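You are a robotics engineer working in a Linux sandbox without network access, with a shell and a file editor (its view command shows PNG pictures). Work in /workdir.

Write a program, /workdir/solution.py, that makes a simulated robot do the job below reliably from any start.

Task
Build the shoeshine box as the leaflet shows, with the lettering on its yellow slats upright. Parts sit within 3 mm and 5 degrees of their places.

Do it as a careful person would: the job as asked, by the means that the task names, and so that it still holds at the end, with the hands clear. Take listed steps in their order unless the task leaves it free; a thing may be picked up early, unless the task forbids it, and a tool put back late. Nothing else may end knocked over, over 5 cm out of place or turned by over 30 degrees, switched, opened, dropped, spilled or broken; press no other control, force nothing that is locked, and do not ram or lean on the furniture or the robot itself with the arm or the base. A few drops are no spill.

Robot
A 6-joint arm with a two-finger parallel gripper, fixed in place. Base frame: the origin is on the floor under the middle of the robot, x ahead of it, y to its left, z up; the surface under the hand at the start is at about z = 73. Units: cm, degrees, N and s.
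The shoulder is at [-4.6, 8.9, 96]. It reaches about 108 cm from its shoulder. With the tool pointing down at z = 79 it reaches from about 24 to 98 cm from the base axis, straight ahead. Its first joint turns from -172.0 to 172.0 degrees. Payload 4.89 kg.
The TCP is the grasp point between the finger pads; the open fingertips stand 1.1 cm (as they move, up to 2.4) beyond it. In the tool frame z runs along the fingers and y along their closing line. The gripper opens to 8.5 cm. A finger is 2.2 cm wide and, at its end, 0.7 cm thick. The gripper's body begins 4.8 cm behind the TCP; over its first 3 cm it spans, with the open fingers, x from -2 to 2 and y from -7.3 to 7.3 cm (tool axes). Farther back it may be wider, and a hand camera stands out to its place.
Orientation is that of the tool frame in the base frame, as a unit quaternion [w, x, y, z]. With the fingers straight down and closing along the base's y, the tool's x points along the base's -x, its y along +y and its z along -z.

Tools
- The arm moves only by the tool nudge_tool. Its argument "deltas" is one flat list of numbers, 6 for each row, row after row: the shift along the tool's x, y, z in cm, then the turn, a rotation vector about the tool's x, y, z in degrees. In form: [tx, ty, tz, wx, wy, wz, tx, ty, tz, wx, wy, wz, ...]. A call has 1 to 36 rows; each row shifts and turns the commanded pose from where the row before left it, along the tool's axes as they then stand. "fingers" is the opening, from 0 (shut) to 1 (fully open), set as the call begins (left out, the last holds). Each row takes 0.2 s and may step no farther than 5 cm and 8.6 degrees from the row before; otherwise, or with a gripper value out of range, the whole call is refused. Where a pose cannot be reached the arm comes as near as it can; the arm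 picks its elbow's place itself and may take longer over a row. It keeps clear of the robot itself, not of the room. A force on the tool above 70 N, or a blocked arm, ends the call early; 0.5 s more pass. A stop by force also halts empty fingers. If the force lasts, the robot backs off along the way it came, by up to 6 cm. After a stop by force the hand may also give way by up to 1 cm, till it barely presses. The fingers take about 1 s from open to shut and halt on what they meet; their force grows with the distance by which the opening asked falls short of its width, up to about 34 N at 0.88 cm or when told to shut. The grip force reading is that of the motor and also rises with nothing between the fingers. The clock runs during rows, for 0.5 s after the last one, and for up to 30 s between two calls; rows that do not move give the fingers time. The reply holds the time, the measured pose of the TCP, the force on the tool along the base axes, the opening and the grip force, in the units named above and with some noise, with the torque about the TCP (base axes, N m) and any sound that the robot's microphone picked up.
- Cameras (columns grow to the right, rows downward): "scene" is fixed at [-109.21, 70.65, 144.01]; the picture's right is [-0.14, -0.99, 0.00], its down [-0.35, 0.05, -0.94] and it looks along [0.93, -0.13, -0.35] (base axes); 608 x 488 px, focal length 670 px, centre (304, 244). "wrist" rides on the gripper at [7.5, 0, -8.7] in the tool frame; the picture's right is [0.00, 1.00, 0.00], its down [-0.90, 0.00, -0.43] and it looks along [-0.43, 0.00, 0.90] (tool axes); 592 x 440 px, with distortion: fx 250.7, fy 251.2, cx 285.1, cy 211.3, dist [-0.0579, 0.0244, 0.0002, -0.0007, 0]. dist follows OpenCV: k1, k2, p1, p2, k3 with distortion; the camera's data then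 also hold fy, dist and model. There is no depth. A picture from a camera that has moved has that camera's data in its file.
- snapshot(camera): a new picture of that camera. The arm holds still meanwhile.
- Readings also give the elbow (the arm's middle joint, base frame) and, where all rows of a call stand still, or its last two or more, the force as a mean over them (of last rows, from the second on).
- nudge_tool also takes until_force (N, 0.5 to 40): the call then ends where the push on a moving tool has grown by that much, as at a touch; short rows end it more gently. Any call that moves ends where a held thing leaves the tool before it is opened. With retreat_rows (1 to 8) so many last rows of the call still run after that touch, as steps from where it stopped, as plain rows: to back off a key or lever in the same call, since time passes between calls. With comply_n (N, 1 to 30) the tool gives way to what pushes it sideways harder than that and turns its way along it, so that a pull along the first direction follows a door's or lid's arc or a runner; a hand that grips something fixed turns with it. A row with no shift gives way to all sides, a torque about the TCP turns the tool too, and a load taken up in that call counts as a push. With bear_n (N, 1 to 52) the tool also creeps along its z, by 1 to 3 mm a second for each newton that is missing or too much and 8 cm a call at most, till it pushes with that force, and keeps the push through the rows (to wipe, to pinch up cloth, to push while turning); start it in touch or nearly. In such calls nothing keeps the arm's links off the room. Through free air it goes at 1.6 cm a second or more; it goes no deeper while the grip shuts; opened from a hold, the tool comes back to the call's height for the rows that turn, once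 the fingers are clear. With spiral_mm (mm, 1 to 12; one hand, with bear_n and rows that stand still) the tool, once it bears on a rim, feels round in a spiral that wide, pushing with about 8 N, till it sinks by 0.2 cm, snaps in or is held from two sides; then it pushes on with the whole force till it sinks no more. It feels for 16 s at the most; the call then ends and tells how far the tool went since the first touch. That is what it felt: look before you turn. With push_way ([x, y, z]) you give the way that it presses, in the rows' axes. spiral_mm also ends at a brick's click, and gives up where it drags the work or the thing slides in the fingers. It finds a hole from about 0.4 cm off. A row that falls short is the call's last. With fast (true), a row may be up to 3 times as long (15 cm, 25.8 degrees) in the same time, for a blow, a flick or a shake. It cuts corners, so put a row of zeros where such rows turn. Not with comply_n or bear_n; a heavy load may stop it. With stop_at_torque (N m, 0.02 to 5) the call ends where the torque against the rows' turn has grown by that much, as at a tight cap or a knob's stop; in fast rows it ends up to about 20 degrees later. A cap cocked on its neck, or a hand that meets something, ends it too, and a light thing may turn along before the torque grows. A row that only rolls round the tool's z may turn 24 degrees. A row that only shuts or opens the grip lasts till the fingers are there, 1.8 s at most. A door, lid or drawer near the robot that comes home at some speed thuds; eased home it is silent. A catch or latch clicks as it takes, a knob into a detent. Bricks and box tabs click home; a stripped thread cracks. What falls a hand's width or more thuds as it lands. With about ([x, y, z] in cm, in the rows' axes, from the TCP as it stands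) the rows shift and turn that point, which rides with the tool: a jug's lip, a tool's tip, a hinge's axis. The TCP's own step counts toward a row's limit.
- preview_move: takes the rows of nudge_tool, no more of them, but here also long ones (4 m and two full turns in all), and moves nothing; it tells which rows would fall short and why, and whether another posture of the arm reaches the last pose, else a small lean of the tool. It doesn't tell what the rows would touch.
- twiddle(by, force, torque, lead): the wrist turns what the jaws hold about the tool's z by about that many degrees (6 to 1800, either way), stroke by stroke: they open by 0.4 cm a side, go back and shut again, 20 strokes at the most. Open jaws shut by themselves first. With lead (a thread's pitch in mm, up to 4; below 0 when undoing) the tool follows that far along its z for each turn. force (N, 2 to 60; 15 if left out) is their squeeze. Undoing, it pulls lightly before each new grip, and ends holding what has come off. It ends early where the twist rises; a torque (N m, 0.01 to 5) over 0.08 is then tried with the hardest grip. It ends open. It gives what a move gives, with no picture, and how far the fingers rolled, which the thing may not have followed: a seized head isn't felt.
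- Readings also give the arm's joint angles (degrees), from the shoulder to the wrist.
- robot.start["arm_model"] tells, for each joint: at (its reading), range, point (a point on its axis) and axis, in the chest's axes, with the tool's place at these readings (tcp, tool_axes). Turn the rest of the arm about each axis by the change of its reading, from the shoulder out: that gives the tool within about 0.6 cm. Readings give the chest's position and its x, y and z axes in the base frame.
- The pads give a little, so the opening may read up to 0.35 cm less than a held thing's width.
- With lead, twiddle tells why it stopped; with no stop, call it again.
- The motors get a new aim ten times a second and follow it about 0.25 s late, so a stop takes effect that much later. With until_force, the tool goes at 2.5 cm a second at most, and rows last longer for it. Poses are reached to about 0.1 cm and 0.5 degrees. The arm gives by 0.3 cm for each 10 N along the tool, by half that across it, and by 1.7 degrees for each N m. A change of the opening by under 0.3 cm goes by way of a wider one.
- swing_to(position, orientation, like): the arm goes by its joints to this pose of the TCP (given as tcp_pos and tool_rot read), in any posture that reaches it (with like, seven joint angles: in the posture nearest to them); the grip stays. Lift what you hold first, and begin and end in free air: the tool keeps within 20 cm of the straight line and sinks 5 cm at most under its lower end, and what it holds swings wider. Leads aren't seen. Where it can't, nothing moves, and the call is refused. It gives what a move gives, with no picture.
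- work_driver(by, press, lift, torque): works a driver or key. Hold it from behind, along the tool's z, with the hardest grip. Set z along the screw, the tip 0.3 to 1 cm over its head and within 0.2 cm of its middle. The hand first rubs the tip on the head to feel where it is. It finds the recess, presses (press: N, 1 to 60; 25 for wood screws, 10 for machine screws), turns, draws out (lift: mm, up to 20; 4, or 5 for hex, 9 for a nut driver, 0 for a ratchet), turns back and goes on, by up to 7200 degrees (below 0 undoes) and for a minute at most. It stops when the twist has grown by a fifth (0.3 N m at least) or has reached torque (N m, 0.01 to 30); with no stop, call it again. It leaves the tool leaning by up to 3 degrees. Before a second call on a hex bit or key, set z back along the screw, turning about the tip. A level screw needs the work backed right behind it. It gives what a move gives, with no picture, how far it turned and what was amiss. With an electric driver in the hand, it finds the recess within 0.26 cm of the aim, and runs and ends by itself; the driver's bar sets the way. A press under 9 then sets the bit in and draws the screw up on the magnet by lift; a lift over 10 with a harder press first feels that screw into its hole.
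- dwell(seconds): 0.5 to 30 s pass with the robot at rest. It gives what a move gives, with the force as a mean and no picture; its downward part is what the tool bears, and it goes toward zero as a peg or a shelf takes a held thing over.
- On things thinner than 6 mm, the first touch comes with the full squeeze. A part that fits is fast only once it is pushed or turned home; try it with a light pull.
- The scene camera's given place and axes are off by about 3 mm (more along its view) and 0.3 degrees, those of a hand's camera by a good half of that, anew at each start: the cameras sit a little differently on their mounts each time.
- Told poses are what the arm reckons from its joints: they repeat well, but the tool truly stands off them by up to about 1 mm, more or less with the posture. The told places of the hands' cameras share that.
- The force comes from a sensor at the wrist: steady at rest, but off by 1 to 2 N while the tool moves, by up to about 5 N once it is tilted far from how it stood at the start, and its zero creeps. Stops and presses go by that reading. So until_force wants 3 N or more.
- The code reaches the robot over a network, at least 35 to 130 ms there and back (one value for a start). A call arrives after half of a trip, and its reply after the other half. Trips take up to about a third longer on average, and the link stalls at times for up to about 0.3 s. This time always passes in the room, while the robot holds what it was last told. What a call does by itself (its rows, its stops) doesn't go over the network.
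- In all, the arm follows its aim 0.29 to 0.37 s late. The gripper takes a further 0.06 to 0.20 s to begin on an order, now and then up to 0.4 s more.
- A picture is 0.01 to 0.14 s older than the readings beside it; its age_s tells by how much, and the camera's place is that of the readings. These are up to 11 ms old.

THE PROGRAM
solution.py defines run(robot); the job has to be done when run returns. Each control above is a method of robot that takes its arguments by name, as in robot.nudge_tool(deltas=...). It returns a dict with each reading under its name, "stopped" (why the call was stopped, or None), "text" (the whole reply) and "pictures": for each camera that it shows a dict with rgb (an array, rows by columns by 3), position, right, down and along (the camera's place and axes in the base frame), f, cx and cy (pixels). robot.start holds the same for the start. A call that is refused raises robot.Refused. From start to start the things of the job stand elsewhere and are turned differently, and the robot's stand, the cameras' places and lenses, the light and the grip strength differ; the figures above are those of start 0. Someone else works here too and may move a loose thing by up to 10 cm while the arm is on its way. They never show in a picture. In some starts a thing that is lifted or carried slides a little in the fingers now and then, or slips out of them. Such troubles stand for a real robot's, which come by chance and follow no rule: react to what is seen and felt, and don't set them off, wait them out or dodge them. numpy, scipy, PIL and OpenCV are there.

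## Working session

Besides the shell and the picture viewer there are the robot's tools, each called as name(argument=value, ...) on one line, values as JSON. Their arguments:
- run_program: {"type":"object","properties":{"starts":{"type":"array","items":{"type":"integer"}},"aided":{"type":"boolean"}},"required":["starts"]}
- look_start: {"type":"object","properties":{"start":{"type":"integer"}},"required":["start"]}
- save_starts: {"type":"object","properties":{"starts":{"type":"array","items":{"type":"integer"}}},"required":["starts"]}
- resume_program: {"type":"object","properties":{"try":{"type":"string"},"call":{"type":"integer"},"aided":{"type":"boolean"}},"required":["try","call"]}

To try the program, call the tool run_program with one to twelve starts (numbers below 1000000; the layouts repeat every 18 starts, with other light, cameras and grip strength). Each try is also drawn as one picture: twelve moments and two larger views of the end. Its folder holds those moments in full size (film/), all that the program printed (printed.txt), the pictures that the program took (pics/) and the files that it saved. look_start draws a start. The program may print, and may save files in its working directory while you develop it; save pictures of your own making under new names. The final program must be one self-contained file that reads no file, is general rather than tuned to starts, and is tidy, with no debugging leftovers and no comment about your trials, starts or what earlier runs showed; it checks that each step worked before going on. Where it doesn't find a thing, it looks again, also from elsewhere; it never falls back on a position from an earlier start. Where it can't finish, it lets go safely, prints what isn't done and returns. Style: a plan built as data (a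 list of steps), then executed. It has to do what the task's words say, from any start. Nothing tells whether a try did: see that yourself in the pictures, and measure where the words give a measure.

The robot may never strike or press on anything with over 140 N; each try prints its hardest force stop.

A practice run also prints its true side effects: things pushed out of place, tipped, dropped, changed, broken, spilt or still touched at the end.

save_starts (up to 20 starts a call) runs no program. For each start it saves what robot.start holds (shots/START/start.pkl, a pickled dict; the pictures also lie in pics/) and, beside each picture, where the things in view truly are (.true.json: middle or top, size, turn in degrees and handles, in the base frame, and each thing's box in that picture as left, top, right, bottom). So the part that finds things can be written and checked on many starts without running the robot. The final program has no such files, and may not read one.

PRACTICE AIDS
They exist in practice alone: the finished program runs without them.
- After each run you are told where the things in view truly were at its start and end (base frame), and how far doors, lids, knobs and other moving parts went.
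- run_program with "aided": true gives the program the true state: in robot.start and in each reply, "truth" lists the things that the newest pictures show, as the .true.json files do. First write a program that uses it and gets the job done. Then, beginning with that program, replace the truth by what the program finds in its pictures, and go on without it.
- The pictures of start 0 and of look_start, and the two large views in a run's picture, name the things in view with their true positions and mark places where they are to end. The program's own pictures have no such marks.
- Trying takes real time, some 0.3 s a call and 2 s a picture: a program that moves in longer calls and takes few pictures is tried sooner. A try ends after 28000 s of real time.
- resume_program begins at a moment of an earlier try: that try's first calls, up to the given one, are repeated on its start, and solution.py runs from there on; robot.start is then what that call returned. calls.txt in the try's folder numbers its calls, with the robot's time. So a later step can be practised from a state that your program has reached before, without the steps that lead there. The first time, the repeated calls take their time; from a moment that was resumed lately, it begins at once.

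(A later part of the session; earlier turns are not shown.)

```bash
cd /workdir && cat src/d_scene.py src/e_arm.py
```

```text
# ---------------------------------------------------------------- the scene

def lying(height, axis=X, degrees=0):
    return shift(z=TABLE + height) @ turn(axis, degrees)


# How many there are of each shape, and the ways that it usually lies.
STOCK = {
    PANEL: (2, [lying(1.6)]),
    FLOOR: (1, [lying(0.8)]),
    DIVIDER: (3, [lying(0.5)]),
    TOP: (1, [lying(1.0), lying(2.1)]),
    NOTCHED: (2, [lying(2.0), lying(0.6, X, 90), lying(1.8, X, 50)]),
    SLAT: (2, [lying(2.0), lying(0.6, X, 90), lying(1.8, X, 50)]),
    SOLE: (1, [lying(1.0), lying(1.6)]),
    HEEL: (1, [lying(1.0), lying(1.6)]),
}


def tumbled(shape, levels):
    """The many ways that a shape may lie after a fall, on things as high as the levels."""
    rolls = [turn(Y if shape.half[0] < 1.5 else X, degrees) for degrees in range(-150, 181, 30)]
    rolls += [turn(X if shape.half[0] < 1.5 else Y, degrees) for degrees in (-90, -30, -12, 12, 30, 90)]
    ways = []
    for T in rolls:
        if not any(np.allclose((T @ flip)[2], other[2], atol=0.01) for other in ways for flip in shape.flips):
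            ways.append(T)
    return [raised(T, TABLE + level - apply(T, shape.corners)[:, 2].min()) for T in ways for level in levels]


# Moves that leave a shape's outline nearly the same.
ROCKING = [turn(Z, 180)] + [turn(axis, degrees) for axis in (X, Y) for degrees in both(10)]
LOOKALIKES = {PANEL: [turn(Z, 180)], NOTCHED: [turn(X, 180)], DIVIDER: [shift(y=1.5), shift(y=-1.5)],
              SOLE: ROCKING, HEEL: ROCKING}


def overlap(thing, other):
    """How deep two things reach into each other, where they do."""
    if np.linalg.norm(thing.middle - other.middle) > thing.shape.radius + other.shape.radius:
        return 0.0
    return max(np.mean(b.distance(apply(a.T, a.shape.skin[:200])) < 0.15) for a, b in ((thing, other), (other, thing)))


def lettering(thing, views, others):
    """Above zero if a slat's lettering stands upright in its frame, below if it is upside down."""
    ink = cv2.GaussianBlur(np.float32([[c == "#" for c in row] for row in LETTERING]), (0, 0), 1.0, sigmaY=0.3)
    ink = (ink - ink.mean(1, keepdims=True)) - (ink - ink.mean(1, keepdims=True))[::-1, ::-1]
    x, z = np.meshgrid(np.linspace(-6, 6, ink.shape[1]), np.linspace(1.05, -1.05, ink.shape[0]))
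    total = 0.0
    for view in views:
        toward = unit(apply(inv(thing.T), view.camera[:3, 3]))[1]
        side = np.sign(toward)
        points = apply(thing.T, np.c_[-side * x.ravel(), np.full(x.size, 0.42 * side), z.ravel()])
        free = view.shows(points) & ~hidden(view, points, [other for other in others if other is not thing])
        if abs(toward) > 0.2 and free.mean() > 0.3:
            free, shade = free.reshape(x.shape), sample(view.image, view.project(points)[0].reshape(*x.shape, 2))[..., 0]
            shade = (shade - (shade * free).sum(1, keepdims=True) / (free.sum(1, keepdims=True) + 1e-6)) * free
            total -= (unit(shade.ravel()) @ unit(ink.ravel())) * abs(toward)
    return total


def settle(thing, views, others, reaches=(5, 3.5, 2.5, 1.5)):
    """Fits a rough pose and those that look like it, and keeps the best; gives how well the views bear it out."""
    quality = -1.0
    for twist in [np.eye(4)] + LOOKALIKES.get(thing.shape, []):
        trial = Thing(thing.shape, thing.T @ twist)
        fit([trial], views, others, reaches)
        value = agreement(trial, views, others)[0]
        if value > quality:
            quality, thing.T = value, trial.T
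        if quality < 0.15:
            break
    if thing.shape is SLAT and lettering(thing, views, others) < 0:
        thing.T = thing.T @ turn(X, 180)
    return quality


def best_fit(thing, views, others, starts, weight, favour=0.03):
    """Fits from several poses and keeps the best, the first one in case of doubt; gives its agreement."""
    others, results = [other for other in others if other is not thing], []
    for T in starts:
        trial = Thing(thing.shape, T)
        fit([trial], views, others, (7, 4.5, 2.5, 1.5), {trial: (T, weight)})
        values, counts = np.transpose([agreement(trial, [view], others) for view in views])
        counts = np.minimum(counts, 30)
        results.append((values @ counts / max(counts.sum(), 20), trial.T))
    quality, thing.T = max(results, key=lambda entry: entry[0] + favour * (entry is results[0]))
    return quality


def best_views(views, point, most):
    """The views that show a point from nearest by."""
    point = np.array([point])
    views = [view for view in views if view.shows(point + [[3, 0, 0], [-3, 0, 0], [0, 3, 0], [0, -3, 0]]).any()]
    return sorted(views, key=lambda view: np.linalg.norm(view.camera[:3, 3] - point))[:most]


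def find(shape, count, attitudes, cloud, views, others, least=0.3):
    """Up to count things of a shape that the views show, besides the others."""
    rough = sorted((entry for attitude in attitudes for entry in search(cloud, shape, attitude, count + 3)),
                   key=lambda entry: -entry[0])
    trials = []
    for score, T in rough[:3 * count + 4 + len(attitudes) // 3]:
        thing = Thing(shape, T)
        trials += [(score, Thing(shape, T)), (polish(cloud, thing), thing)]
    found = []
    for _, thing in sorted(trials, key=lambda entry: -entry[0]):
        sure = [other for quality, other in found if quality > 0.7]
        if len(sure) >= count or any(overlap(thing, other) > 0.3 for other in sure + others):
            continue
        around = others + sure
        quality = settle(thing, best_views(views, thing.middle, 7), around)
        if thing.corners[:, 2].min() > TABLE - 1.0:
            found.append((quality, thing))
    result = []
    for quality, thing in sorted(found, key=lambda entry: -entry[0]):
        if quality > least and len(result) < count and all(overlap(thing, other) < 0.3 for other in others + result):
            result.append(thing)
    return result


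def find_leaflet(cloud, parts):
    """The leaflet, which faces the parts and stands clear of them."""
    middles = np.array([part.middle for part in parts])
    for _, T in search(cloud, LEAFLET, lying(0.0), 12):
        leaflet = Thing(LEAFLET, T)
        if leaflet.distance(middles).min() > 0 and apply(inv(T), middles)[:, 1].mean() < -5:
            return leaflet


def find_racks(views, things):
    """Spots at which something low and brown stands on the table; the things are taken out of the views."""
    for view in views:
        view.blank(things, 2)
    cloud = Cloud(views)
    return cloud.spots(BROWN, TABLE + 1.0, 0.42)


def white_balance(device, views):
    """Sets a camera's colour cast so that the table is grey."""
    grid = block(range(-10, 90, 2), range(-10, 100, 2), [TABLE])
    grid = grid[np.abs(np.hypot(grid[:, 0], grid[:, 1]) - 65) < 20]
    colours = np.vstack([view.at(cv2.blur(view.image, (5, 5)), view.project(grid[view.shows(grid)])[0])
                         for view in views])
    colours = colours[(colours.mean(1) > 25) & (colours.mean(1) < 200)]
    colours, grey = colours / colours.mean(1, keepdims=True), np.ones(3)
    for radius in (0.2, 0.12, 0.07, 0.05, 0.05):
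        near = colours[np.linalg.norm(colours - grey, axis=1) < radius]
        grey = np.median(near, 0) if len(near) > 20 else grey
    device.balance = 1 / grey
    for view in views:
        view.paint()


# ---------------------------------------------------------------- the arm

class Arm:
    """Moves the tool by rows and keeps the newest readings."""

    def __init__(self, robot):
        self.robot = robot
        model = robot.start["arm_model"]
        self.used = [i for i, axis in enumerate(model["axis"]) if np.any(axis)]
        chest = pose(robot.start["chest position"], np.transpose(robot.start["chest axes"]))
        self.axes = unit(np.array(model["axis"])[self.used] @ chest[:3, :3].T)
        self.pivots = apply(chest, np.array(model["point"])[self.used])
        self.zero = np.radians(model["at"])[self.used]
        self.limits = np.radians(model["range"])[self.used]
        tool = Rotation.from_matrix(np.transpose(model["tool_axes"])).as_matrix()
        self.home = chest @ pose(model["tcp"], tool)
        self.base = self.pivots[0, :2]
        wrist = self.pivots[4] + self.axes[4] * ((self.pivots[5] - self.pivots[4]) @ self.axes[4])
        self.wrist, self.side = apply(inv(self.home), wrist), (wrist - self.pivots[0]) @ self.axes[1]
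        self.balls = self.link_balls(wrist)
        self.read(robot.start)
        self.aim, self.stop = self.tool.copy(), ""

    def read(self, reply):
        w, x, y, z = reply["tool_rot"]
        self.reply = reply
        self.tool = pose(reply["tcp_pos"], Rotation.from_quat([x, y, z, w]).as_matrix())
        self.joints = np.radians(reply["joint angles"])[self.used]
        self.width = reply["gripper_width"]
        self.force = np.array(reply.get("mean force", reply["force"]), float)
        self.torque = np.array(reply["ft_torque"], float)

    def link_balls(self, third):
        """Balls that fill the arm's links, as (link, middle, radius)."""
        _, shoulder, elbow, first, second, flange = self.pivots
        side = self.axes[1] * ((shoulder - elbow) @ self.axes[1])
        rods = [(1, shoulder, elbow + side, 6.0), (2, elbow, first, 4.6), (2, first - 3 * unit(second - first), second, 4.4),
                (4, second - 3 * unit(third - second), third, 4.4), (4, third - 3 * unit(flange - third), flange, 4.2)]
        return [(link, np.linspace(a, b, int(np.linalg.norm(b - a) / 4) + 2), radius) for link, a, b, radius in rods]

    def chain(self, joints):
        """The pose that each link has moved by, from the shoulder out."""
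        links, T = [], np.eye(4)
        for axis, pivot, angle in zip(self.axes, self.pivots, joints - self.zero):
            R = matrix(axis * angle)
            T = T @ pose(pivot - R @ pivot, R)
            links.append(T)
        return links

    def solve(self, T):
        """The joint angles that put the tool at a pose in the arm's usual posture, or None."""
        swing, roll = self.swing(T) - self.swing(self.home), self.polar(T)[6] - self.polar(self.home)[6]
        joints = self.zero + np.radians([swing, 0, 0, 0, 0, swing - roll])
        for _ in range(14):
            links = np.array(self.chain(joints))
            reached = links[-1] @ self.home
            miss = np.r_[T[:3, 3] - reached[:3, 3], 30 * cv2.Rodrigues(T[:3, :3] @ reached[:3, :3].T)[0].ravel()]
            if np.abs(miss).max() < 0.05:
                joints[5] = np.radians(wrap(np.degrees(joints[5])))
                low, high = np.degrees([joints - self.limits[:, 0], self.limits[:, 1] - joints])
                return joints if (low > [3, 3, 10, 3, 190, 3]).all() and (high > [3, 3, 7, 3, 12, 3]).all() else None
            axes = np.einsum("nij,nj->ni", links[:, :3, :3], self.axes)
            pivots = np.einsum("nij,nj->ni", links[:, :3, :3], self.pivots) + links[:, :3, 3]
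            rates = np.c_[np.cross(axes, reached[:3, 3] - pivots), 30 * axes].T
            step = np.linalg.solve(rates.T @ rates + 0.5 * np.eye(6), rates.T @ miss)
            joints = joints + step / max(1.0, np.abs(step).max() / 0.5)
        return None

    def body(self, joints):
        """The middles and radii of the balls that fill the arm."""
        links = self.chain(joints)
        return (np.vstack([apply(links[link], middles) for link, middles, _ in self.balls]),
                np.concatenate([np.full(len(middles), radius) for _, middles, radius in self.balls]))

    def swing(self, T):
        """The first joint's angle for a tool pose."""
        offset = apply(T, self.wrist)[:2] - self.base
        return heading(offset) - np.degrees(np.arcsin(min(1.0, self.side / np.linalg.norm(offset))))

    def polar(self, T):
        """Bearing, radius, height, lean and roll of a tool pose; the roll stays off the wrist's stop."""
        offset = T[:2, 3] - self.base
        lean, yaw = lean_and_yaw(T @ DOWN)
        swing = self.swing(T)
        return np.r_[heading(offset), np.linalg.norm(offset), T[2, 3], lean, wrap(yaw - swing) + swing]

    def from_polar(self, state):
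        bearing, radius, height = np.radians(state[0]), state[1], state[2]
        xy = self.base + radius * np.array([np.cos(bearing), np.sin(bearing)])
        return hand_pose([*xy, height], state[6], state[3:6])

    def arc(self, A, B):
        """Poses from A to B that go round the robot's base."""
        a, b = self.polar(A), self.polar(B)
        length = np.hypot(np.radians(b[0] - a[0]) * max(a[1], b[1]), np.linalg.norm((b - a)[1:3]))
        angle = np.hypot(b[6] - a[6], np.degrees(np.linalg.norm((b - a)[3:6])))
        n = int(max(length / 3.5, angle / 7.0)) + 1
        return [self.from_polar(a + (b - a) * k / n) for k in range(1, n + 1)]

    @staticmethod
    def line(A, B, step=3.0):
        distance, angle = gap(A, B)
        n = int(max(distance / step, angle / (2.0 * step))) + 1
        way, spin = B[:3, 3] - A[:3, 3], rotvec(inv(A) @ B)
        return [pose(A[:3, 3] + way * k / n, A[:3, :3] @ matrix(spin * k / n)) for k in range(1, n + 1)]

    def follow(self, path, **options):
        """Runs through the poses; tells whether the last one was reached without a stop."""
        for first in range(0, len(path), 36):
            poses = [self.aim] + path[first:first + 36]
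            steps = [inv(here) @ there for here, there in zip(poses, poses[1:])]
            rows = [float(value) for step in steps for value in (*step[:3, 3], *np.degrees(rotvec(step)))]
            self.read(self.robot.nudge_tool(deltas=rows, **options))
            self.aim, self.stop = poses[-1], self.reply["stopped"] or ""
            distance, angle = gap(self.tool, self.aim)
            if "row's line" in self.stop:
                poses = [T for here, there in zip(poses, poses[1:]) for T in self.line(here, there, 0.04)]
                self.aim = min(poses, key=lambda T: np.dot(gap(T, self.tool), (1.0, 0.02)))
                return False
            if self.stop or distance > 3.0 or angle > 8.0:
                self.aim = self.tool.copy()
                return False
        return True

    def rest(self, rows=3, **options):
        return self.follow([self.aim] * rows, **options)

    def trim(self):
        """In free air, takes out what a stop has left between the pose asked for and the pose reached."""
        for _ in range(2):
            goal, (distance, angle) = self.aim, gap(self.tool, self.aim)
            if distance < 0.17 and angle < 0.55:
                break
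            self.aim = pose(self.tool[:3, 3], (self.tool if angle >= 0.55 else goal)[:3, :3])
            self.follow(self.line(self.aim, goal) + [goal])
```

```bash
cd /workdir && cat src/f_room.py src/g_work.py
```

```text
# ---------------------------------------------------------------- grips and ways

@dataclass
class Pinch:
    """A way to take a shape: the closing line, the way in, where the fingertips go and the width there."""
    closing: np.ndarray
    way: np.ndarray
    tips: tuple
    width: float
    offsets: tuple = (0,)
    pitches: tuple = (0, 12, -12, 24, -24)
    depths: tuple = (0,)
    gaps: tuple = (1.0, 0.6, 0.35)


@dataclass
class Grip:
    """The hand's pose in a part's frame, the part's width, the opening to come with and how awkward it is."""
    hand: np.ndarray
    width: float
    opening: float
    cost: float


EDGEWISE = Pinch(Y, -Z, (0, 0, -0.5), 0.8, (2, -2, 3.2, 1, 4.5, -4.5, 6.5, -6.5), depths=(0, 0.55, 1.0, 1.6))
PINCHES = {
    PANEL: [Pinch(X, -Z, (0, 0, 11.3), 1.2)],
    SLAT: [EDGEWISE],
    NOTCHED: [EDGEWISE],
    DIVIDER: [Pinch(X, -Z, (0, 0, 5.8), 0.6, (0, 1.5, -1.5, 2.5, -2.5, 3.3, -3.3), depths=(0, 0.7))],
    TOP: [Pinch(Y, -Z, (0, 0, -0.5), 5.6, (0, 2.2, -2.2, 4.5, -4.5), depths=(0, 0.4))],
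    SOLE: [Pinch(Y, -Z, (-0.35, 0, 0.2), 5.7, pitches=(0, 12, -12, 24, -24, 36, -36))],
    HEEL: [Pinch(Y, -Z, (0, 0, 0.3), 5.0, (0, 1, -1), pitches=(0, 12, -12, 24, -24, 36, -36))],
}


def grips(pinches):
    """The grips that the pinches allow, the plainest first. An offset is counted away from the hand camera."""
    result = []
    for pinch in pinches:
        for side, (i, offset), pitch, (j, depth), (k, room) in itertools.product(
                (1, -1), enumerate(pinch.offsets), pinch.pitches, enumerate(pinch.depths), enumerate(pinch.gaps)):
            closing = side * pinch.closing
            axes = np.transpose([np.cross(closing, pinch.way), closing, pinch.way])
            lift = 1.1 * abs(np.sin(np.radians(pitch))) + depth
            hand = pose(pinch.tips, axes) @ shift(x=offset, z=-lift) @ turn(Y, pitch) @ shift(z=-fingertip(pinch.width))
            result.append(Grip(hand, pinch.width, min(8.5, pinch.width + 2 * room),
                               0.3 * i + abs(pitch) / 10 + 0.8 * j + 1.0 * k))
    return sorted(result, key=lambda grip: grip.cost)


def separation(a, b, limit):
    """The least distance between two things, up to a limit; below zero where they meet."""
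    if np.linalg.norm(a.middle - b.middle) > a.shape.radius + b.shape.radius + limit:
        return limit
    between = inv(b.T) @ a.T
    least = b.shape.nearest(apply(between, a.shape.probes), limit)
    if least < limit:
        least = min(least, a.shape.nearest(apply(inv(between), b.shape.probes), limit))
    return least


class Room:
    """Tells where the arm, the hand and what it holds can go among the things on the table."""

    def __init__(self, arm):
        self.arm, self.things = arm, []
        self.racks = np.zeros((0, 3))

    def hand_fits(self, tool, width, margin, without=()):
        hand = Thing(hand_shape(width), tool)
        return (hand.corners[:, 2].min() > TABLE + min(margin, 0.08)
                and all(separation(hand, thing, margin) >= margin for thing in self.things if thing not in without))

    def load_fits(self, load, margin, without=()):
        return (load.corners[:, 2].min() > TABLE + margin - 0.3
                and all(separation(load, thing, margin) >= margin for thing in self.things if thing not in without))

    def posture(self, tool, without=()):
        """Joint angles for a tool pose at which the arm's links are clear of everything, or None."""
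        joints = self.arm.solve(tool)
        if joints is not None:
            middles, radii = self.arm.body(joints)
            if (middles[:, 2] - radii).min() > TABLE + 3 and all(
                    (thing.distance(middles) > radii + 1.0).all() for thing in self.things if thing not in without):
                return joints

    def passable(self, path, width, margin, held=None, grip=None):
        """Whether the hand, with a held thing at a pose in the tool frame, can run along a path."""
        last = None
        for tool in path:
            if not self.hand_fits(tool, width, margin, [held]):
                return False
            if held and not self.load_fits(Thing(held.shape, tool @ grip), margin, [held]):
                return False
            joints = self.posture(tool, [held])
            if joints is None or (last is not None and np.abs(joints - last).max() > 1.0):
                return False
            last = joints
        return True

    def over(self, T, level):
        """The pose at a level above this one, drawn in toward the robot as far as its reach demands."""
        state = self.arm.polar(T)
        state[2] = max(level, state[2])
        for _ in range(12):
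            if self.arm.solve(self.arm.from_polar(state)) is not None:
                break
            state[1] -= 1.5
        return self.arm.from_polar(state)

    def route(self, A, B, width, held=None, grip=None):
        """A clear path up from A, round the robot's base and down to B, or None."""
        arm = self.arm
        if gap(A, B)[0] < 12 and gap(A, B)[1] < 30 and self.passable(arm.line(A, B, 1.5), width, 1.2, held, grip):
            return arm.line(A, B)
        top = max(A[2, 3], B[2, 3])
        for inward, level in itertools.product((None, 55), top + np.arange(0, max(6, 118 - top), 3.0)):
            a, b = self.over(A, level), self.over(B, level)
            stops = [a, b]
            if inward:
                stops[1:1] = [arm.from_polar(np.r_[p[0], inward, p[2:]]) for p in map(arm.polar, stops)]
            across = [T for here, there in zip(stops, stops[1:]) for T in arm.arc(here, there)]
            if self.passable([a] + across, width, 2.2, held, grip):
                up, down = arm.line(A, a), arm.line(b, B)
                if self.passable(up, width, 0.1, held, grip) and self.passable(down, width, 0.1, held, grip):
                    return up + [a] + across + [b] + down
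        return None


# ---------------------------------------------------------------- the work

@dataclass
class Step:
    """One part of the box: where it sits on the floor board, and the poses by which it comes to that seat."""
    name: str
    shape: Shape
    seat: np.ndarray
    way: list


def dropped(depth):
    return [shift(z=depth + 0.4)]


def threaded(depth):
    """A slat dips one end past a panel's edge and leans on that panel, so that the other end has room."""
    dip = turn(Y, 4)
    return [shift(-0.4, 0, depth + 1.4) @ dip, shift(-0.4, 0, depth) @ dip, shift(0.25, 0, depth) @ dip,
            shift(0.25, 0, depth - 0.75), shift(0, 0, depth - 0.9)]


DECK = shift(z=0.8)
PLAN = [
    Step("first end panel", PANEL, DECK @ shift(x=-SLOT_X), dropped(1.3)),
    Step("second end panel", PANEL, DECK @ shift(x=SLOT_X) @ turn(Z, 180), dropped(1.3)),
    Step("first yellow slat", SLAT, DECK @ shift(0, -GROOVE_Y, 1.75), threaded(9.5)),
    Step("second yellow slat", SLAT, DECK @ shift(0, GROOVE_Y, 1.75), threaded(9.5)),
    Step("first notched slat", NOTCHED, DECK @ shift(0, -GROOVE_Y, 5.25), threaded(6.0)),
    Step("second notched slat", NOTCHED, DECK @ shift(0, GROOVE_Y, 5.25), threaded(6.0)),
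    Step("first divider", DIVIDER, DECK @ shift(x=-NOTCH_X), dropped(7.0)),
    Step("second divider", DIVIDER, DECK @ shift(x=NOTCH_X), dropped(7.0)),
    Step("third divider", DIVIDER, DECK, dropped(7.0)),
    Step("top board", TOP, DECK @ shift(z=14.2), dropped(1.3)),
    Step("heel tread", HEEL, DECK @ shift(-6.7, 0, 14.9), dropped(1.0)),
    Step("sole tread", SOLE, DECK @ shift(6.45, 0, 14.9), dropped(1.0)),
]

# Where the hand camera looks from at first: bearing, radius and roll against the bearing.
SURVEY = [(15, 52, 0), (40, 52, 0), (65, 52, 0), (90, 54, 0), (95, 76, -90), (77, 76, -90), (59, 76, -90),
          (41, 76, -90), (23, 70, -90), (30, 66, 110), (62, 72, 110)]


def trace(*words):
    pass


class Workshop:
    def __init__(self, robot):
        self.robot, self.arm = robot, Arm(robot)
        self.room = Room(self.arm)
        self.cameras = {"wrist": Camera(), "scene": Camera()}
        self.floor = self.held = self.grip = None
        self.opening, self.built = 8.5, {}

    @property
    def things(self):
        return self.room.things

    # ---- seeing

    def look(self, camera="wrist"):
        picture = self.robot.snapshot(camera=camera)["pictures"][camera]
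        return View(picture, self.cameras[camera], self.arm.tool, self.arm.width)

    def survey(self):
        arm, wrist, scene = self.arm, self.cameras["wrist"], self.cameras["scene"]
        views = []
        for bearing, radius, roll in SURVEY:
            T = arm.from_polar([bearing, radius, TABLE + 31, 0, 0, 0, bearing + roll])
            arm.follow(arm.arc(arm.aim, T) + [T], fingers=1.0)
            views.append(self.look())
        white_balance(wrist, views)
        cloud = Cloud(views, (-30, -15), (105, 110))
        parts = []
        for shape, (count, attitudes) in STOCK.items():
            parts += find(shape, count, attitudes, cloud, views, parts)
        self.floor = next(part for part in parts if part.shape is FLOOR)
        self.room.things = parts + [find_leaflet(cloud, parts)]
        beliefs = {wrist: (np.eye(4), certainty(0.3, 0.2)), self.floor: self.level(self.floor)}
        fit(parts, views, self.things, (3, 2, 1.5, 1.5), beliefs, [wrist])
        view = View(self.robot.start["pictures"]["scene"], scene, arm.home, 8.5)
        white_balance(scene, [view])
        beliefs = {part: (part.T, certainty(0.02, 0.1)) for part in parts} | {scene: (np.eye(4), certainty(0.5, 0.4))}
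        fit([Thing(p.shape, p.T) for p in []] + parts, [view], self.things, (12, 9, 6, 4, 3, 2, 1.5), beliefs, [scene])
        trace("scene", scene.mount[:3, 3], np.degrees(rotvec(scene.mount)),
              np.round([agreement(p, [view], self.things)[0] for p in parts], 2))

    @staticmethod
    def level(floor, doubt=1e3):
        return (pose([*floor.T[:2, 3], TABLE + 0.8]) @ turn(Z, heading(floor.T[:3, 0])),
                certainty((doubt, doubt, 0.02), (0.1, 0.1, 5 * doubt)))

    def track(self, things, views, doubt=0.15):
        """Brings the things' poses up to date; gives how well the views bear each out."""
        beliefs = {thing: (thing.T, certainty(doubt, 8 * doubt)) for thing in things}
        if self.floor in things:
            beliefs[self.floor] = self.level(self.floor, doubt)
        before = [thing.T for thing in things]
        fit(things, views, self.things, (6, 4, 2.5, 1.5), beliefs)
        result = [agreement(thing, views, self.things) for thing in things]
        for thing, T, q in zip(things, before, result):
            trace("  track", thing.shape.name, np.round(q, 2), (inv(T) @ thing.T)[:3, 3].round(2),
                  np.degrees(rotvec(inv(T) @ thing.T)).round(1))
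        return result

    def check_load(self, views):
        tool, held = self.arm.tool, self.held
        held.T = T = tool @ self.grip
        belief = {held: (T, certainty((0.3, 0.04, 0.3), (0.3, 2.0, 0.3), tool[:3, :3]))}
        fit([held], views, self.things, (8, 6, 4, 2.5, 1.5), belief)
        grip = inv(tool) @ held.T
        trace("  load", [np.round(agreement(held, [v], self.things), 2) for v in views],
              (apply(grip, held.shape.middle) - apply(self.grip, held.shape.middle)).round(2),
              np.degrees(rotvec(grip @ inv(self.grip))).round(1))
        self.grip = grip

    # ---- moving

    def travel(self, T, opening=None):
        self.opening = opening or self.opening
        path = self.room.route(self.arm.aim, T, self.arm.width if self.held else self.opening, self.held, self.grip)
        if path is None:
            raise Trouble("no clear way")
        if not self.arm.follow(path + [T], **({} if self.held else {"fingers": self.opening / 8.5})):
            raise Trouble("the arm was stopped")
        self.arm.trim()

    def creep(self, T, step=0.5, force=6.0):
        return self.arm.follow(self.arm.line(self.arm.aim, T, step), until_force=force)

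    def align(self, T, point=(0, 0, 0)):
        """Brings a point that rides with the tool to where it is at the pose T."""
        arm = self.arm
        arm.follow(arm.line(arm.aim, T, 0.5) + [T])
        for _ in range(3):
            miss = apply(T, point) - apply(arm.tool, point)
            trace("  align", miss.round(2), np.degrees(rotvec(arm.tool @ inv(T))).round(2))
            if np.linalg.norm(miss[:2]) < 0.05:
                break
            arm.follow([pose(0.8 * miss) @ arm.aim] * 2)

    # ---- handling

    def choose(self, step):
        seat = self.floor.T @ step.seat
        options = []
        for thing in self.things:
            if thing.shape is step.shape and thing not in self.built.values():
                for grip in grips(PINCHES[thing.shape]):
                    options += [(grip.cost + tilt(thing.T @ grip.hand) / 30, len(options), thing, grip, flip)
                                for flip in step.shape.flips if flip[2, 2] > 0]
        for _, _, thing, grip, flip in sorted(options, key=lambda option: option[:2]):
            tool, goal = thing.T @ grip.hand, seat @ flip @ grip.hand
            if (all(self.room.hand_fits(tool @ shift(z=-back), grip.opening, 0.15, [thing]) for back in (0, 1.5, 3))
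                    and self.room.hand_fits(goal, grip.width + 1.0, 0.25, [thing])
                    and all(self.room.posture(T) is not None
                            for T in (tool, tool @ shift(z=-5), goal, raised(goal, step.way[0][2, 3] + 3.5)))):
                return thing, grip, flip
        raise Trouble("no grip")

    def pick(self, thing, grip):
        arm = self.arm
        self.travel(thing.T @ grip.hand @ shift(z=-11), 8.5)
        self.track([thing], [self.look()])
        tool = thing.T @ grip.hand
        arm.follow(arm.line(arm.aim, tool @ shift(z=-5)) + [tool @ shift(z=-5)] * 2, fingers=grip.opening / 8.5)
        self.track([thing], [self.look()], 0.08)
        tool = thing.T @ grip.hand
        if not self.creep(tool):
            raise Trouble("the fingers met something")
        trace("  at grip", (inv(tool) @ arm.tool)[:3, 3].round(2))
        arm.follow([arm.aim], fingers=0.0)
        trace("  width", arm.width, arm.force, (inv(tool) @ arm.tool)[:3, 3].round(2))
        if abs(arm.width - grip.width) > 0.4:
            raise Trouble("the grip missed")
        self.held, self.grip = thing, inv(arm.tool) @ thing.T
        self.grip[1, 3] = inv(grip.hand)[1, 3]
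        arm.follow(arm.line(arm.aim, raised(arm.aim, 4), 1.0))

    def press(self, goal):
        """Lowers the tool to a pose and pushes there; gives how far above it the tool stays."""
        arm = self.arm
        start = arm.force[2]
        self.creep(raised(arm.aim, goal[2, 3] - arm.aim[2, 3] - 0.2), 0.2, 9.0)
        for _ in range(5):
            arm.rest()
            trace("  press", round(arm.tool[2, 3] - goal[2, 3], 2), arm.force, arm.torque, arm.reply["stopped"])
            if arm.force[2] - start > 10 or arm.tool[2, 3] < goal[2, 3] - 1.0:
                break
            arm.follow(arm.line(arm.aim, raised(arm.aim, -0.25), 0.1))
        return arm.tool[2, 3] - goal[2, 3]

    def insert(self, step, flip):
        arm, held = self.arm, self.held
        height = step.way[0][2, 3]
        goal = self.floor.T @ step.seat @ flip @ inv(self.grip)
        self.travel(raised(goal, height + 3.5))
        for attempt in range(3):
            self.creep(raised(goal, height + 1.0))
            views = [self.look(), self.look("scene")]
            self.check_load(views)
            self.track([self.floor] + list(self.built.values()), views[:1], 0.08)
            seat = self.floor.T @ step.seat
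            way = [seat @ T @ flip @ inv(self.grip) for T in step.way + [np.eye(4)]]
            goal = way.pop()
            self.align(way[0], apply(self.grip, [0, 0, held.shape.corners[:, 2].min()]))
            fix = arm.aim @ inv(way[0])
            arm.rest()
            for T in way[1:]:
                arm.follow(arm.line(arm.aim, fix @ T, 0.25), until_force=12)
                trace("  way", arm.force, arm.torque, arm.reply["stopped"])
            if self.press(goal) < 0.3:
                break
            self.look(), self.look("scene")
        else:
            raise Trouble("stuck")
        self.opening = arm.width + 1.0
        arm.follow([raised(arm.aim, 0.3)])
        arm.follow([arm.aim], fingers=self.opening / 8.5)
        self.held, self.built[step.name] = None, held
        held.T = seat @ flip
        arm.follow(arm.line(arm.aim, arm.aim @ shift(z=-6), 1.5))
        self.track([self.floor] + list(self.built.values()), [self.look()], 0.1)


def run(robot):
    shop = Workshop(robot)
    shop.survey()
    for step in PLAN:
        trace(step.name)
        try:
            thing, grip, flip = shop.choose(step)
            trace("  grip", thing.middle.round(1), round(grip.cost, 1), grip.opening)
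            shop.pick(thing, grip)
            shop.insert(step, flip)
        except Trouble as trouble:
            note(step.name, trouble)
            return
```

```bash
cd /workdir && cat dev/debug.py dev/build.sh dev/lib.py dev/t5.py dev/plot.py dev/det.py
```

```text
# ================= development hooks
import pickle, time, traceback
np.set_printoptions(precision=2, suppress=True, linewidth=200)
_log = open("log.txt", "w")
_state = dict(calls=0, pics=0, last={}, shots=[], t0=time.process_time(), shop=None)


def trace(*words):
    print(f"[{_state['calls']}]", *words, file=_log, flush=True)


def note(*words):
    trace("NOTE", *words)
    print(*words, flush=True)


_KEYS = {"stopped", "text", "time", "tcp_pos", "tool_rot", "force", "mean force", "ft_torque", "gripper_width", "gripper_force", "joint angles", "elbow",
         "joints allow a turn about the tool's z of", "chest position", "chest axes", "truth", "pictures", "taken"}


class Spy:
    def __init__(self, robot):
        self._r = robot
        self.start, self.Refused = robot.start, robot.Refused

    def __getattr__(self, name):
        def call(**k):
            reply = getattr(self._r, name)(**k)
            _state["calls"] += 1
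            if "tcp_pos" in reply:
                w, x, y, z = reply["tool_rot"]
                _state["tool"] = pose(reply["tcp_pos"], Rotation.from_quat([x, y, z, w]).as_matrix())
            extra = {key: v for key, v in reply.items() if key not in _KEYS and name != "preview_move"}
            if extra or reply.get("stopped"):
                trace("EXTRA", extra, reply.get("stopped"))
            for t in reply.get("truth") or []:
                if t["name"] in ("leaflet", "white tray"):
                    continue
                known = _state["last"].setdefault(t["name"], [])
                entry = (t["centre"], t["yaw"], t["tilt"])
                if not any(np.abs(np.subtract(e[0], entry[0])).max() < 0.15 and abs(e[2] - entry[2]) < 1.5 and abs(wrap(e[1] - entry[1])) < 1.5 for e in known):
                    if _state["calls"] > 24:
                        shop = _state["shop"]
                        mine = [th for th in shop.things if th.shape.name == t["name"]]
                        poses = [Thing(th.shape, _state['tool'] @ shop.grip) if th is shop.held else th for th in mine]
                        d = min((np.subtract(t["centre"], th.middle) for th in poses), key=np.linalg.norm, default=np.zeros(3))
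                        held = shop.held is not None and shop.held.shape.name == t["name"]
                        if not held or np.linalg.norm(d) > 0.25:
                            trace("TRUTH", t["name"], *entry, "off", d.round(2))
                    known.append(entry)
            return reply
        return call


_look, _init, _run = Workshop.look, Workshop.__init__, run


def _saving_look(self, camera="wrist"):
    view = _look(self, camera)
    _state["shots"].append(dict(call=_state["calls"], camera=camera, told=view.told, f=view.f, centre=view.centre, tool=view.tool, width=view.width,
                                jpg=cv2.imencode(".png", np.uint8(view.image.clip(0, 255)))[1], clear=np.packbits(view.clear),
                                mount=view.device.mount.copy(), balance=view.device.balance.copy(),
                                things=[(t.shape.name, (self.arm.tool @ self.grip if t is self.held else t.T).copy(), t is self.held) for t in self.things]))
    return view


def _spy_init(self, robot):
    _init(self, robot)
    _state["shop"] = self


Workshop.look, Workshop.__init__ = _saving_look, _spy_init


def run(robot):
    try:
        _run(Spy(robot))
    except Exception:
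        note(traceback.format_exc()[-900:])
    trace("cpu", round(time.process_time() - _state["t0"]), "pictures", len(_state["shots"]))
    pickle.dump(_state["shots"], open("shots.pkl", "wb"))
cd /workdir; cat src/*.py dev/debug.py "$@" > solution.py; python3 -c "
import ast;ast.parse(open('solution.py').read())"
import glob,sys,pickle,json,time,os
os.environ.setdefault('OPENBLAS_NUM_THREADS','1')
for _f in sorted(glob.glob('/workdir/src/*.py')): exec(compile(open(_f).read(),_f,'exec'))
cv2.setNumThreads(1)
sys.path.insert(0,'/workdir/dev'); from mont import mont
np.set_printoptions(precision=3,suppress=True,linewidth=170)
SHAPES={s.name:s for s in (FLOOR,PANEL,SLAT,NOTCHED,DIVIDER,TOP,SOLE,HEEL)}
SEEDS=[4]+[s for s in range(18,36) if s!=22]
def load(seed): return pickle.load(open(f'/workdir/data/s{seed}.pkl','rb'))
def truths(S):
    out=[]
    for s in S:
        for t in s['truth'] or []:
            if not any(o['name']==t['name'] and np.linalg.norm(np.subtract(o['centre'],t['centre']))<1 for o in out): out.append(t)
    return out
def draw(view,things,scale=2,col=(0,255,0)):
    im=cv2.resize(np.clip(view.image[:,:,::-1],0,255).astype('uint8'),None,fx=scale,fy=scale,interpolation=cv2.INTER_CUBIC)
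    things=[t for t in things if t.T is not None]
    for th in things:
        e=visible_edges(view,th,[o for o in things if o is not th])
        uv,_=view.project(apply(th.T,th.shape.edge[e[0]]))
        for (u,v),s in zip(uv,e[1]): cv2.circle(im,(int(((u+.5)*scale-.5)*16),int(((v+.5)*scale-.5)*16)),10,col if s else (255,0,255),-1,cv2.LINE_AA,4)
    return im
exec(open('/workdir/dev/lib.py').read())
class R: pass
r=R(); r.start=pickle.load(open('shots/4/start.pkl','rb'))
shop=Workshop(r); m,b,th=pickle.load(open('data/det4.pkl','rb'))
SH=SHAPES|{'leaflet':LEAFLET}
shop.room.things=[Thing(SH[n],T) for n,T in th]; shop.floor=[t for t in shop.things if t.shape is FLOOR][0]
print(len(hand_shape(3).probes),[len(s.probes) for s in SH.values()],shop.arm.side,shop.arm.wrist)
for step in PLAN:
    t0=time.time(); thing,grip,flip=shop.choose(step); t1=time.time()
    tool=thing.T@grip.hand; seat=shop.floor.T@step.seat@flip
    p=shop.room.route(raised(tool,4),raised(seat@grip.hand,step.depth+4),grip.width,thing,inv(grip.hand))
    print(step.name,round(grip.cost,1),grip.opening,p and (len(p),max(T[2,3] for T in p).round()),round(t1-t0,2),round(time.time()-t1,2))
    thing.T=seat; shop.built[step.name]=thing
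def top(things,racks=(),extra=(),s=4,label=''):
    im=np.full((120*s,125*s,3),60,'uint8'); px=lambda p:np.int32(np.c_[(p[:,0]+20)*s,(108-p[:,1])*s])
    for p in px(np.array(racks).reshape(-1,3)): cv2.circle(im,tuple(map(int,p)),1,(200,0,200),-1)
    C=[(200,80,20),(40,40,220),(0,220,220),(40,90,160),(110,170,210),(220,220,220),(20,20,20)]
    for t in sorted(things,key=lambda t:t.middle[2]):
        for so,c in zip(t.shape.solids,t.shape.colours): cv2.fillConvexPoly(im,cv2.convexHull(px(apply(t.T,so))),C[c])
    for t in extra:
        for so in t.shape.solids: cv2.polylines(im,[cv2.convexHull(px(apply(t.T,so)))],True,(0,255,0))
    cv2.circle(im,(26*s,108*s),8*s,(255,255,255),1); cv2.circle(im,(26*s,108*s),92*s,(120,120,120),1); cv2.putText(im,label,(5,20),0,0.7,(255,255,255),2)
    return im
def det(seed):
    m,b,th,racks=pickle.load(open(f'/workdir/data/det{seed}.pkl','rb'))
    return [Thing((SHAPES|{'leaflet':LEAFLET})[n],T) for n,T in th],racks
exec(open('/workdir/dev/lib.py').read())
ref=pickle.load(open('data/ref.pkl','rb'))
verbose='-v' in sys.argv
for seed in [int(a) for a in sys.argv[1:] if a!='-v']:
    S=load(seed); cam=Camera(); t0=time.time()
    V=[View(s['pic'],cam,s['tool'],8.5) for s in S if s['tag']=='survey']
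    white_balance(cam,V)
    cl=Cloud(V,(-30,-15),(105,110)); things=[]; log=[]
    for sh,(n,att) in STOCK.items():
        things+=find(sh,n,att,cl,V,things)
        if sh is FLOOR:
            fit([t for t in things if t.shape is not LEAFLET],V,things,(3,2,1.5),{cam:(np.eye(4),certainty(0.3,0.2)),things[-1]:(pose([0,0,73.8])@turn(Z,heading(things[-1].T[:3,0])),certainty((1e3,1e3,.02),(.1,.1,1e3)))},[cam])
    things.append(find_leaflet(cl,things))
    parts=[t for t in things if t.shape is not LEAFLET]
    fl=[t for t in things if t.shape is FLOOR][0]
    fit(parts,V,things,(2,1.5),{cam:(np.eye(4),certainty(0.3,0.2)),fl:(pose([0,0,73.8])@turn(Z,heading(fl.T[:3,0])),certainty((1e3,1e3,.02),(.1,.1,1e3)))},[cam])
    out=[]
    for t in truths(S):
        if t['name']=='white tray': continue
        c=[th for th in things if th.shape.name==t['name']]
        if not c: out.append('MISSING '+t['name']); continue
        th=min(c,key=lambda th:np.linalg.norm(th.middle-t['centre'])); d=np.linalg.norm(th.middle-t['centre'])
        dy=wrap(heading(th.T[:3,0])-t['yaw']); 
        if th.shape.flips[1:]: dy=wrap(2*dy)/2
        dt=np.degrees(np.arccos(th.T[2,2]))-t['tilt']
        if th.shape is TOP: dt=tilt(th.T)-t['tilt']
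        q=agreement(th,best_views(V,th.middle,7),things)[0]
        if d>(0.25 if t['name']!='leaflet' else 1) or abs(dy)>2.5 or abs(dt)>4.5 or (q<0.5 and t['name']!='leaflet'): out.append(f"{t['name']} d={d:.2f} dy={dy:.0f} dt={dt:.0f} q={q:.2f}")
    print(seed,f'{time.time()-t0:.0f}s',len(things),out,flush=True)
    if verbose:
        for l in log: print('   ',*l)
    pickle.dump((cam.mount,cam.balance,[(t.shape.name,t.T) for t in things],find_racks(V,things)),open(f'data/det{seed}.pkl','wb'))
```

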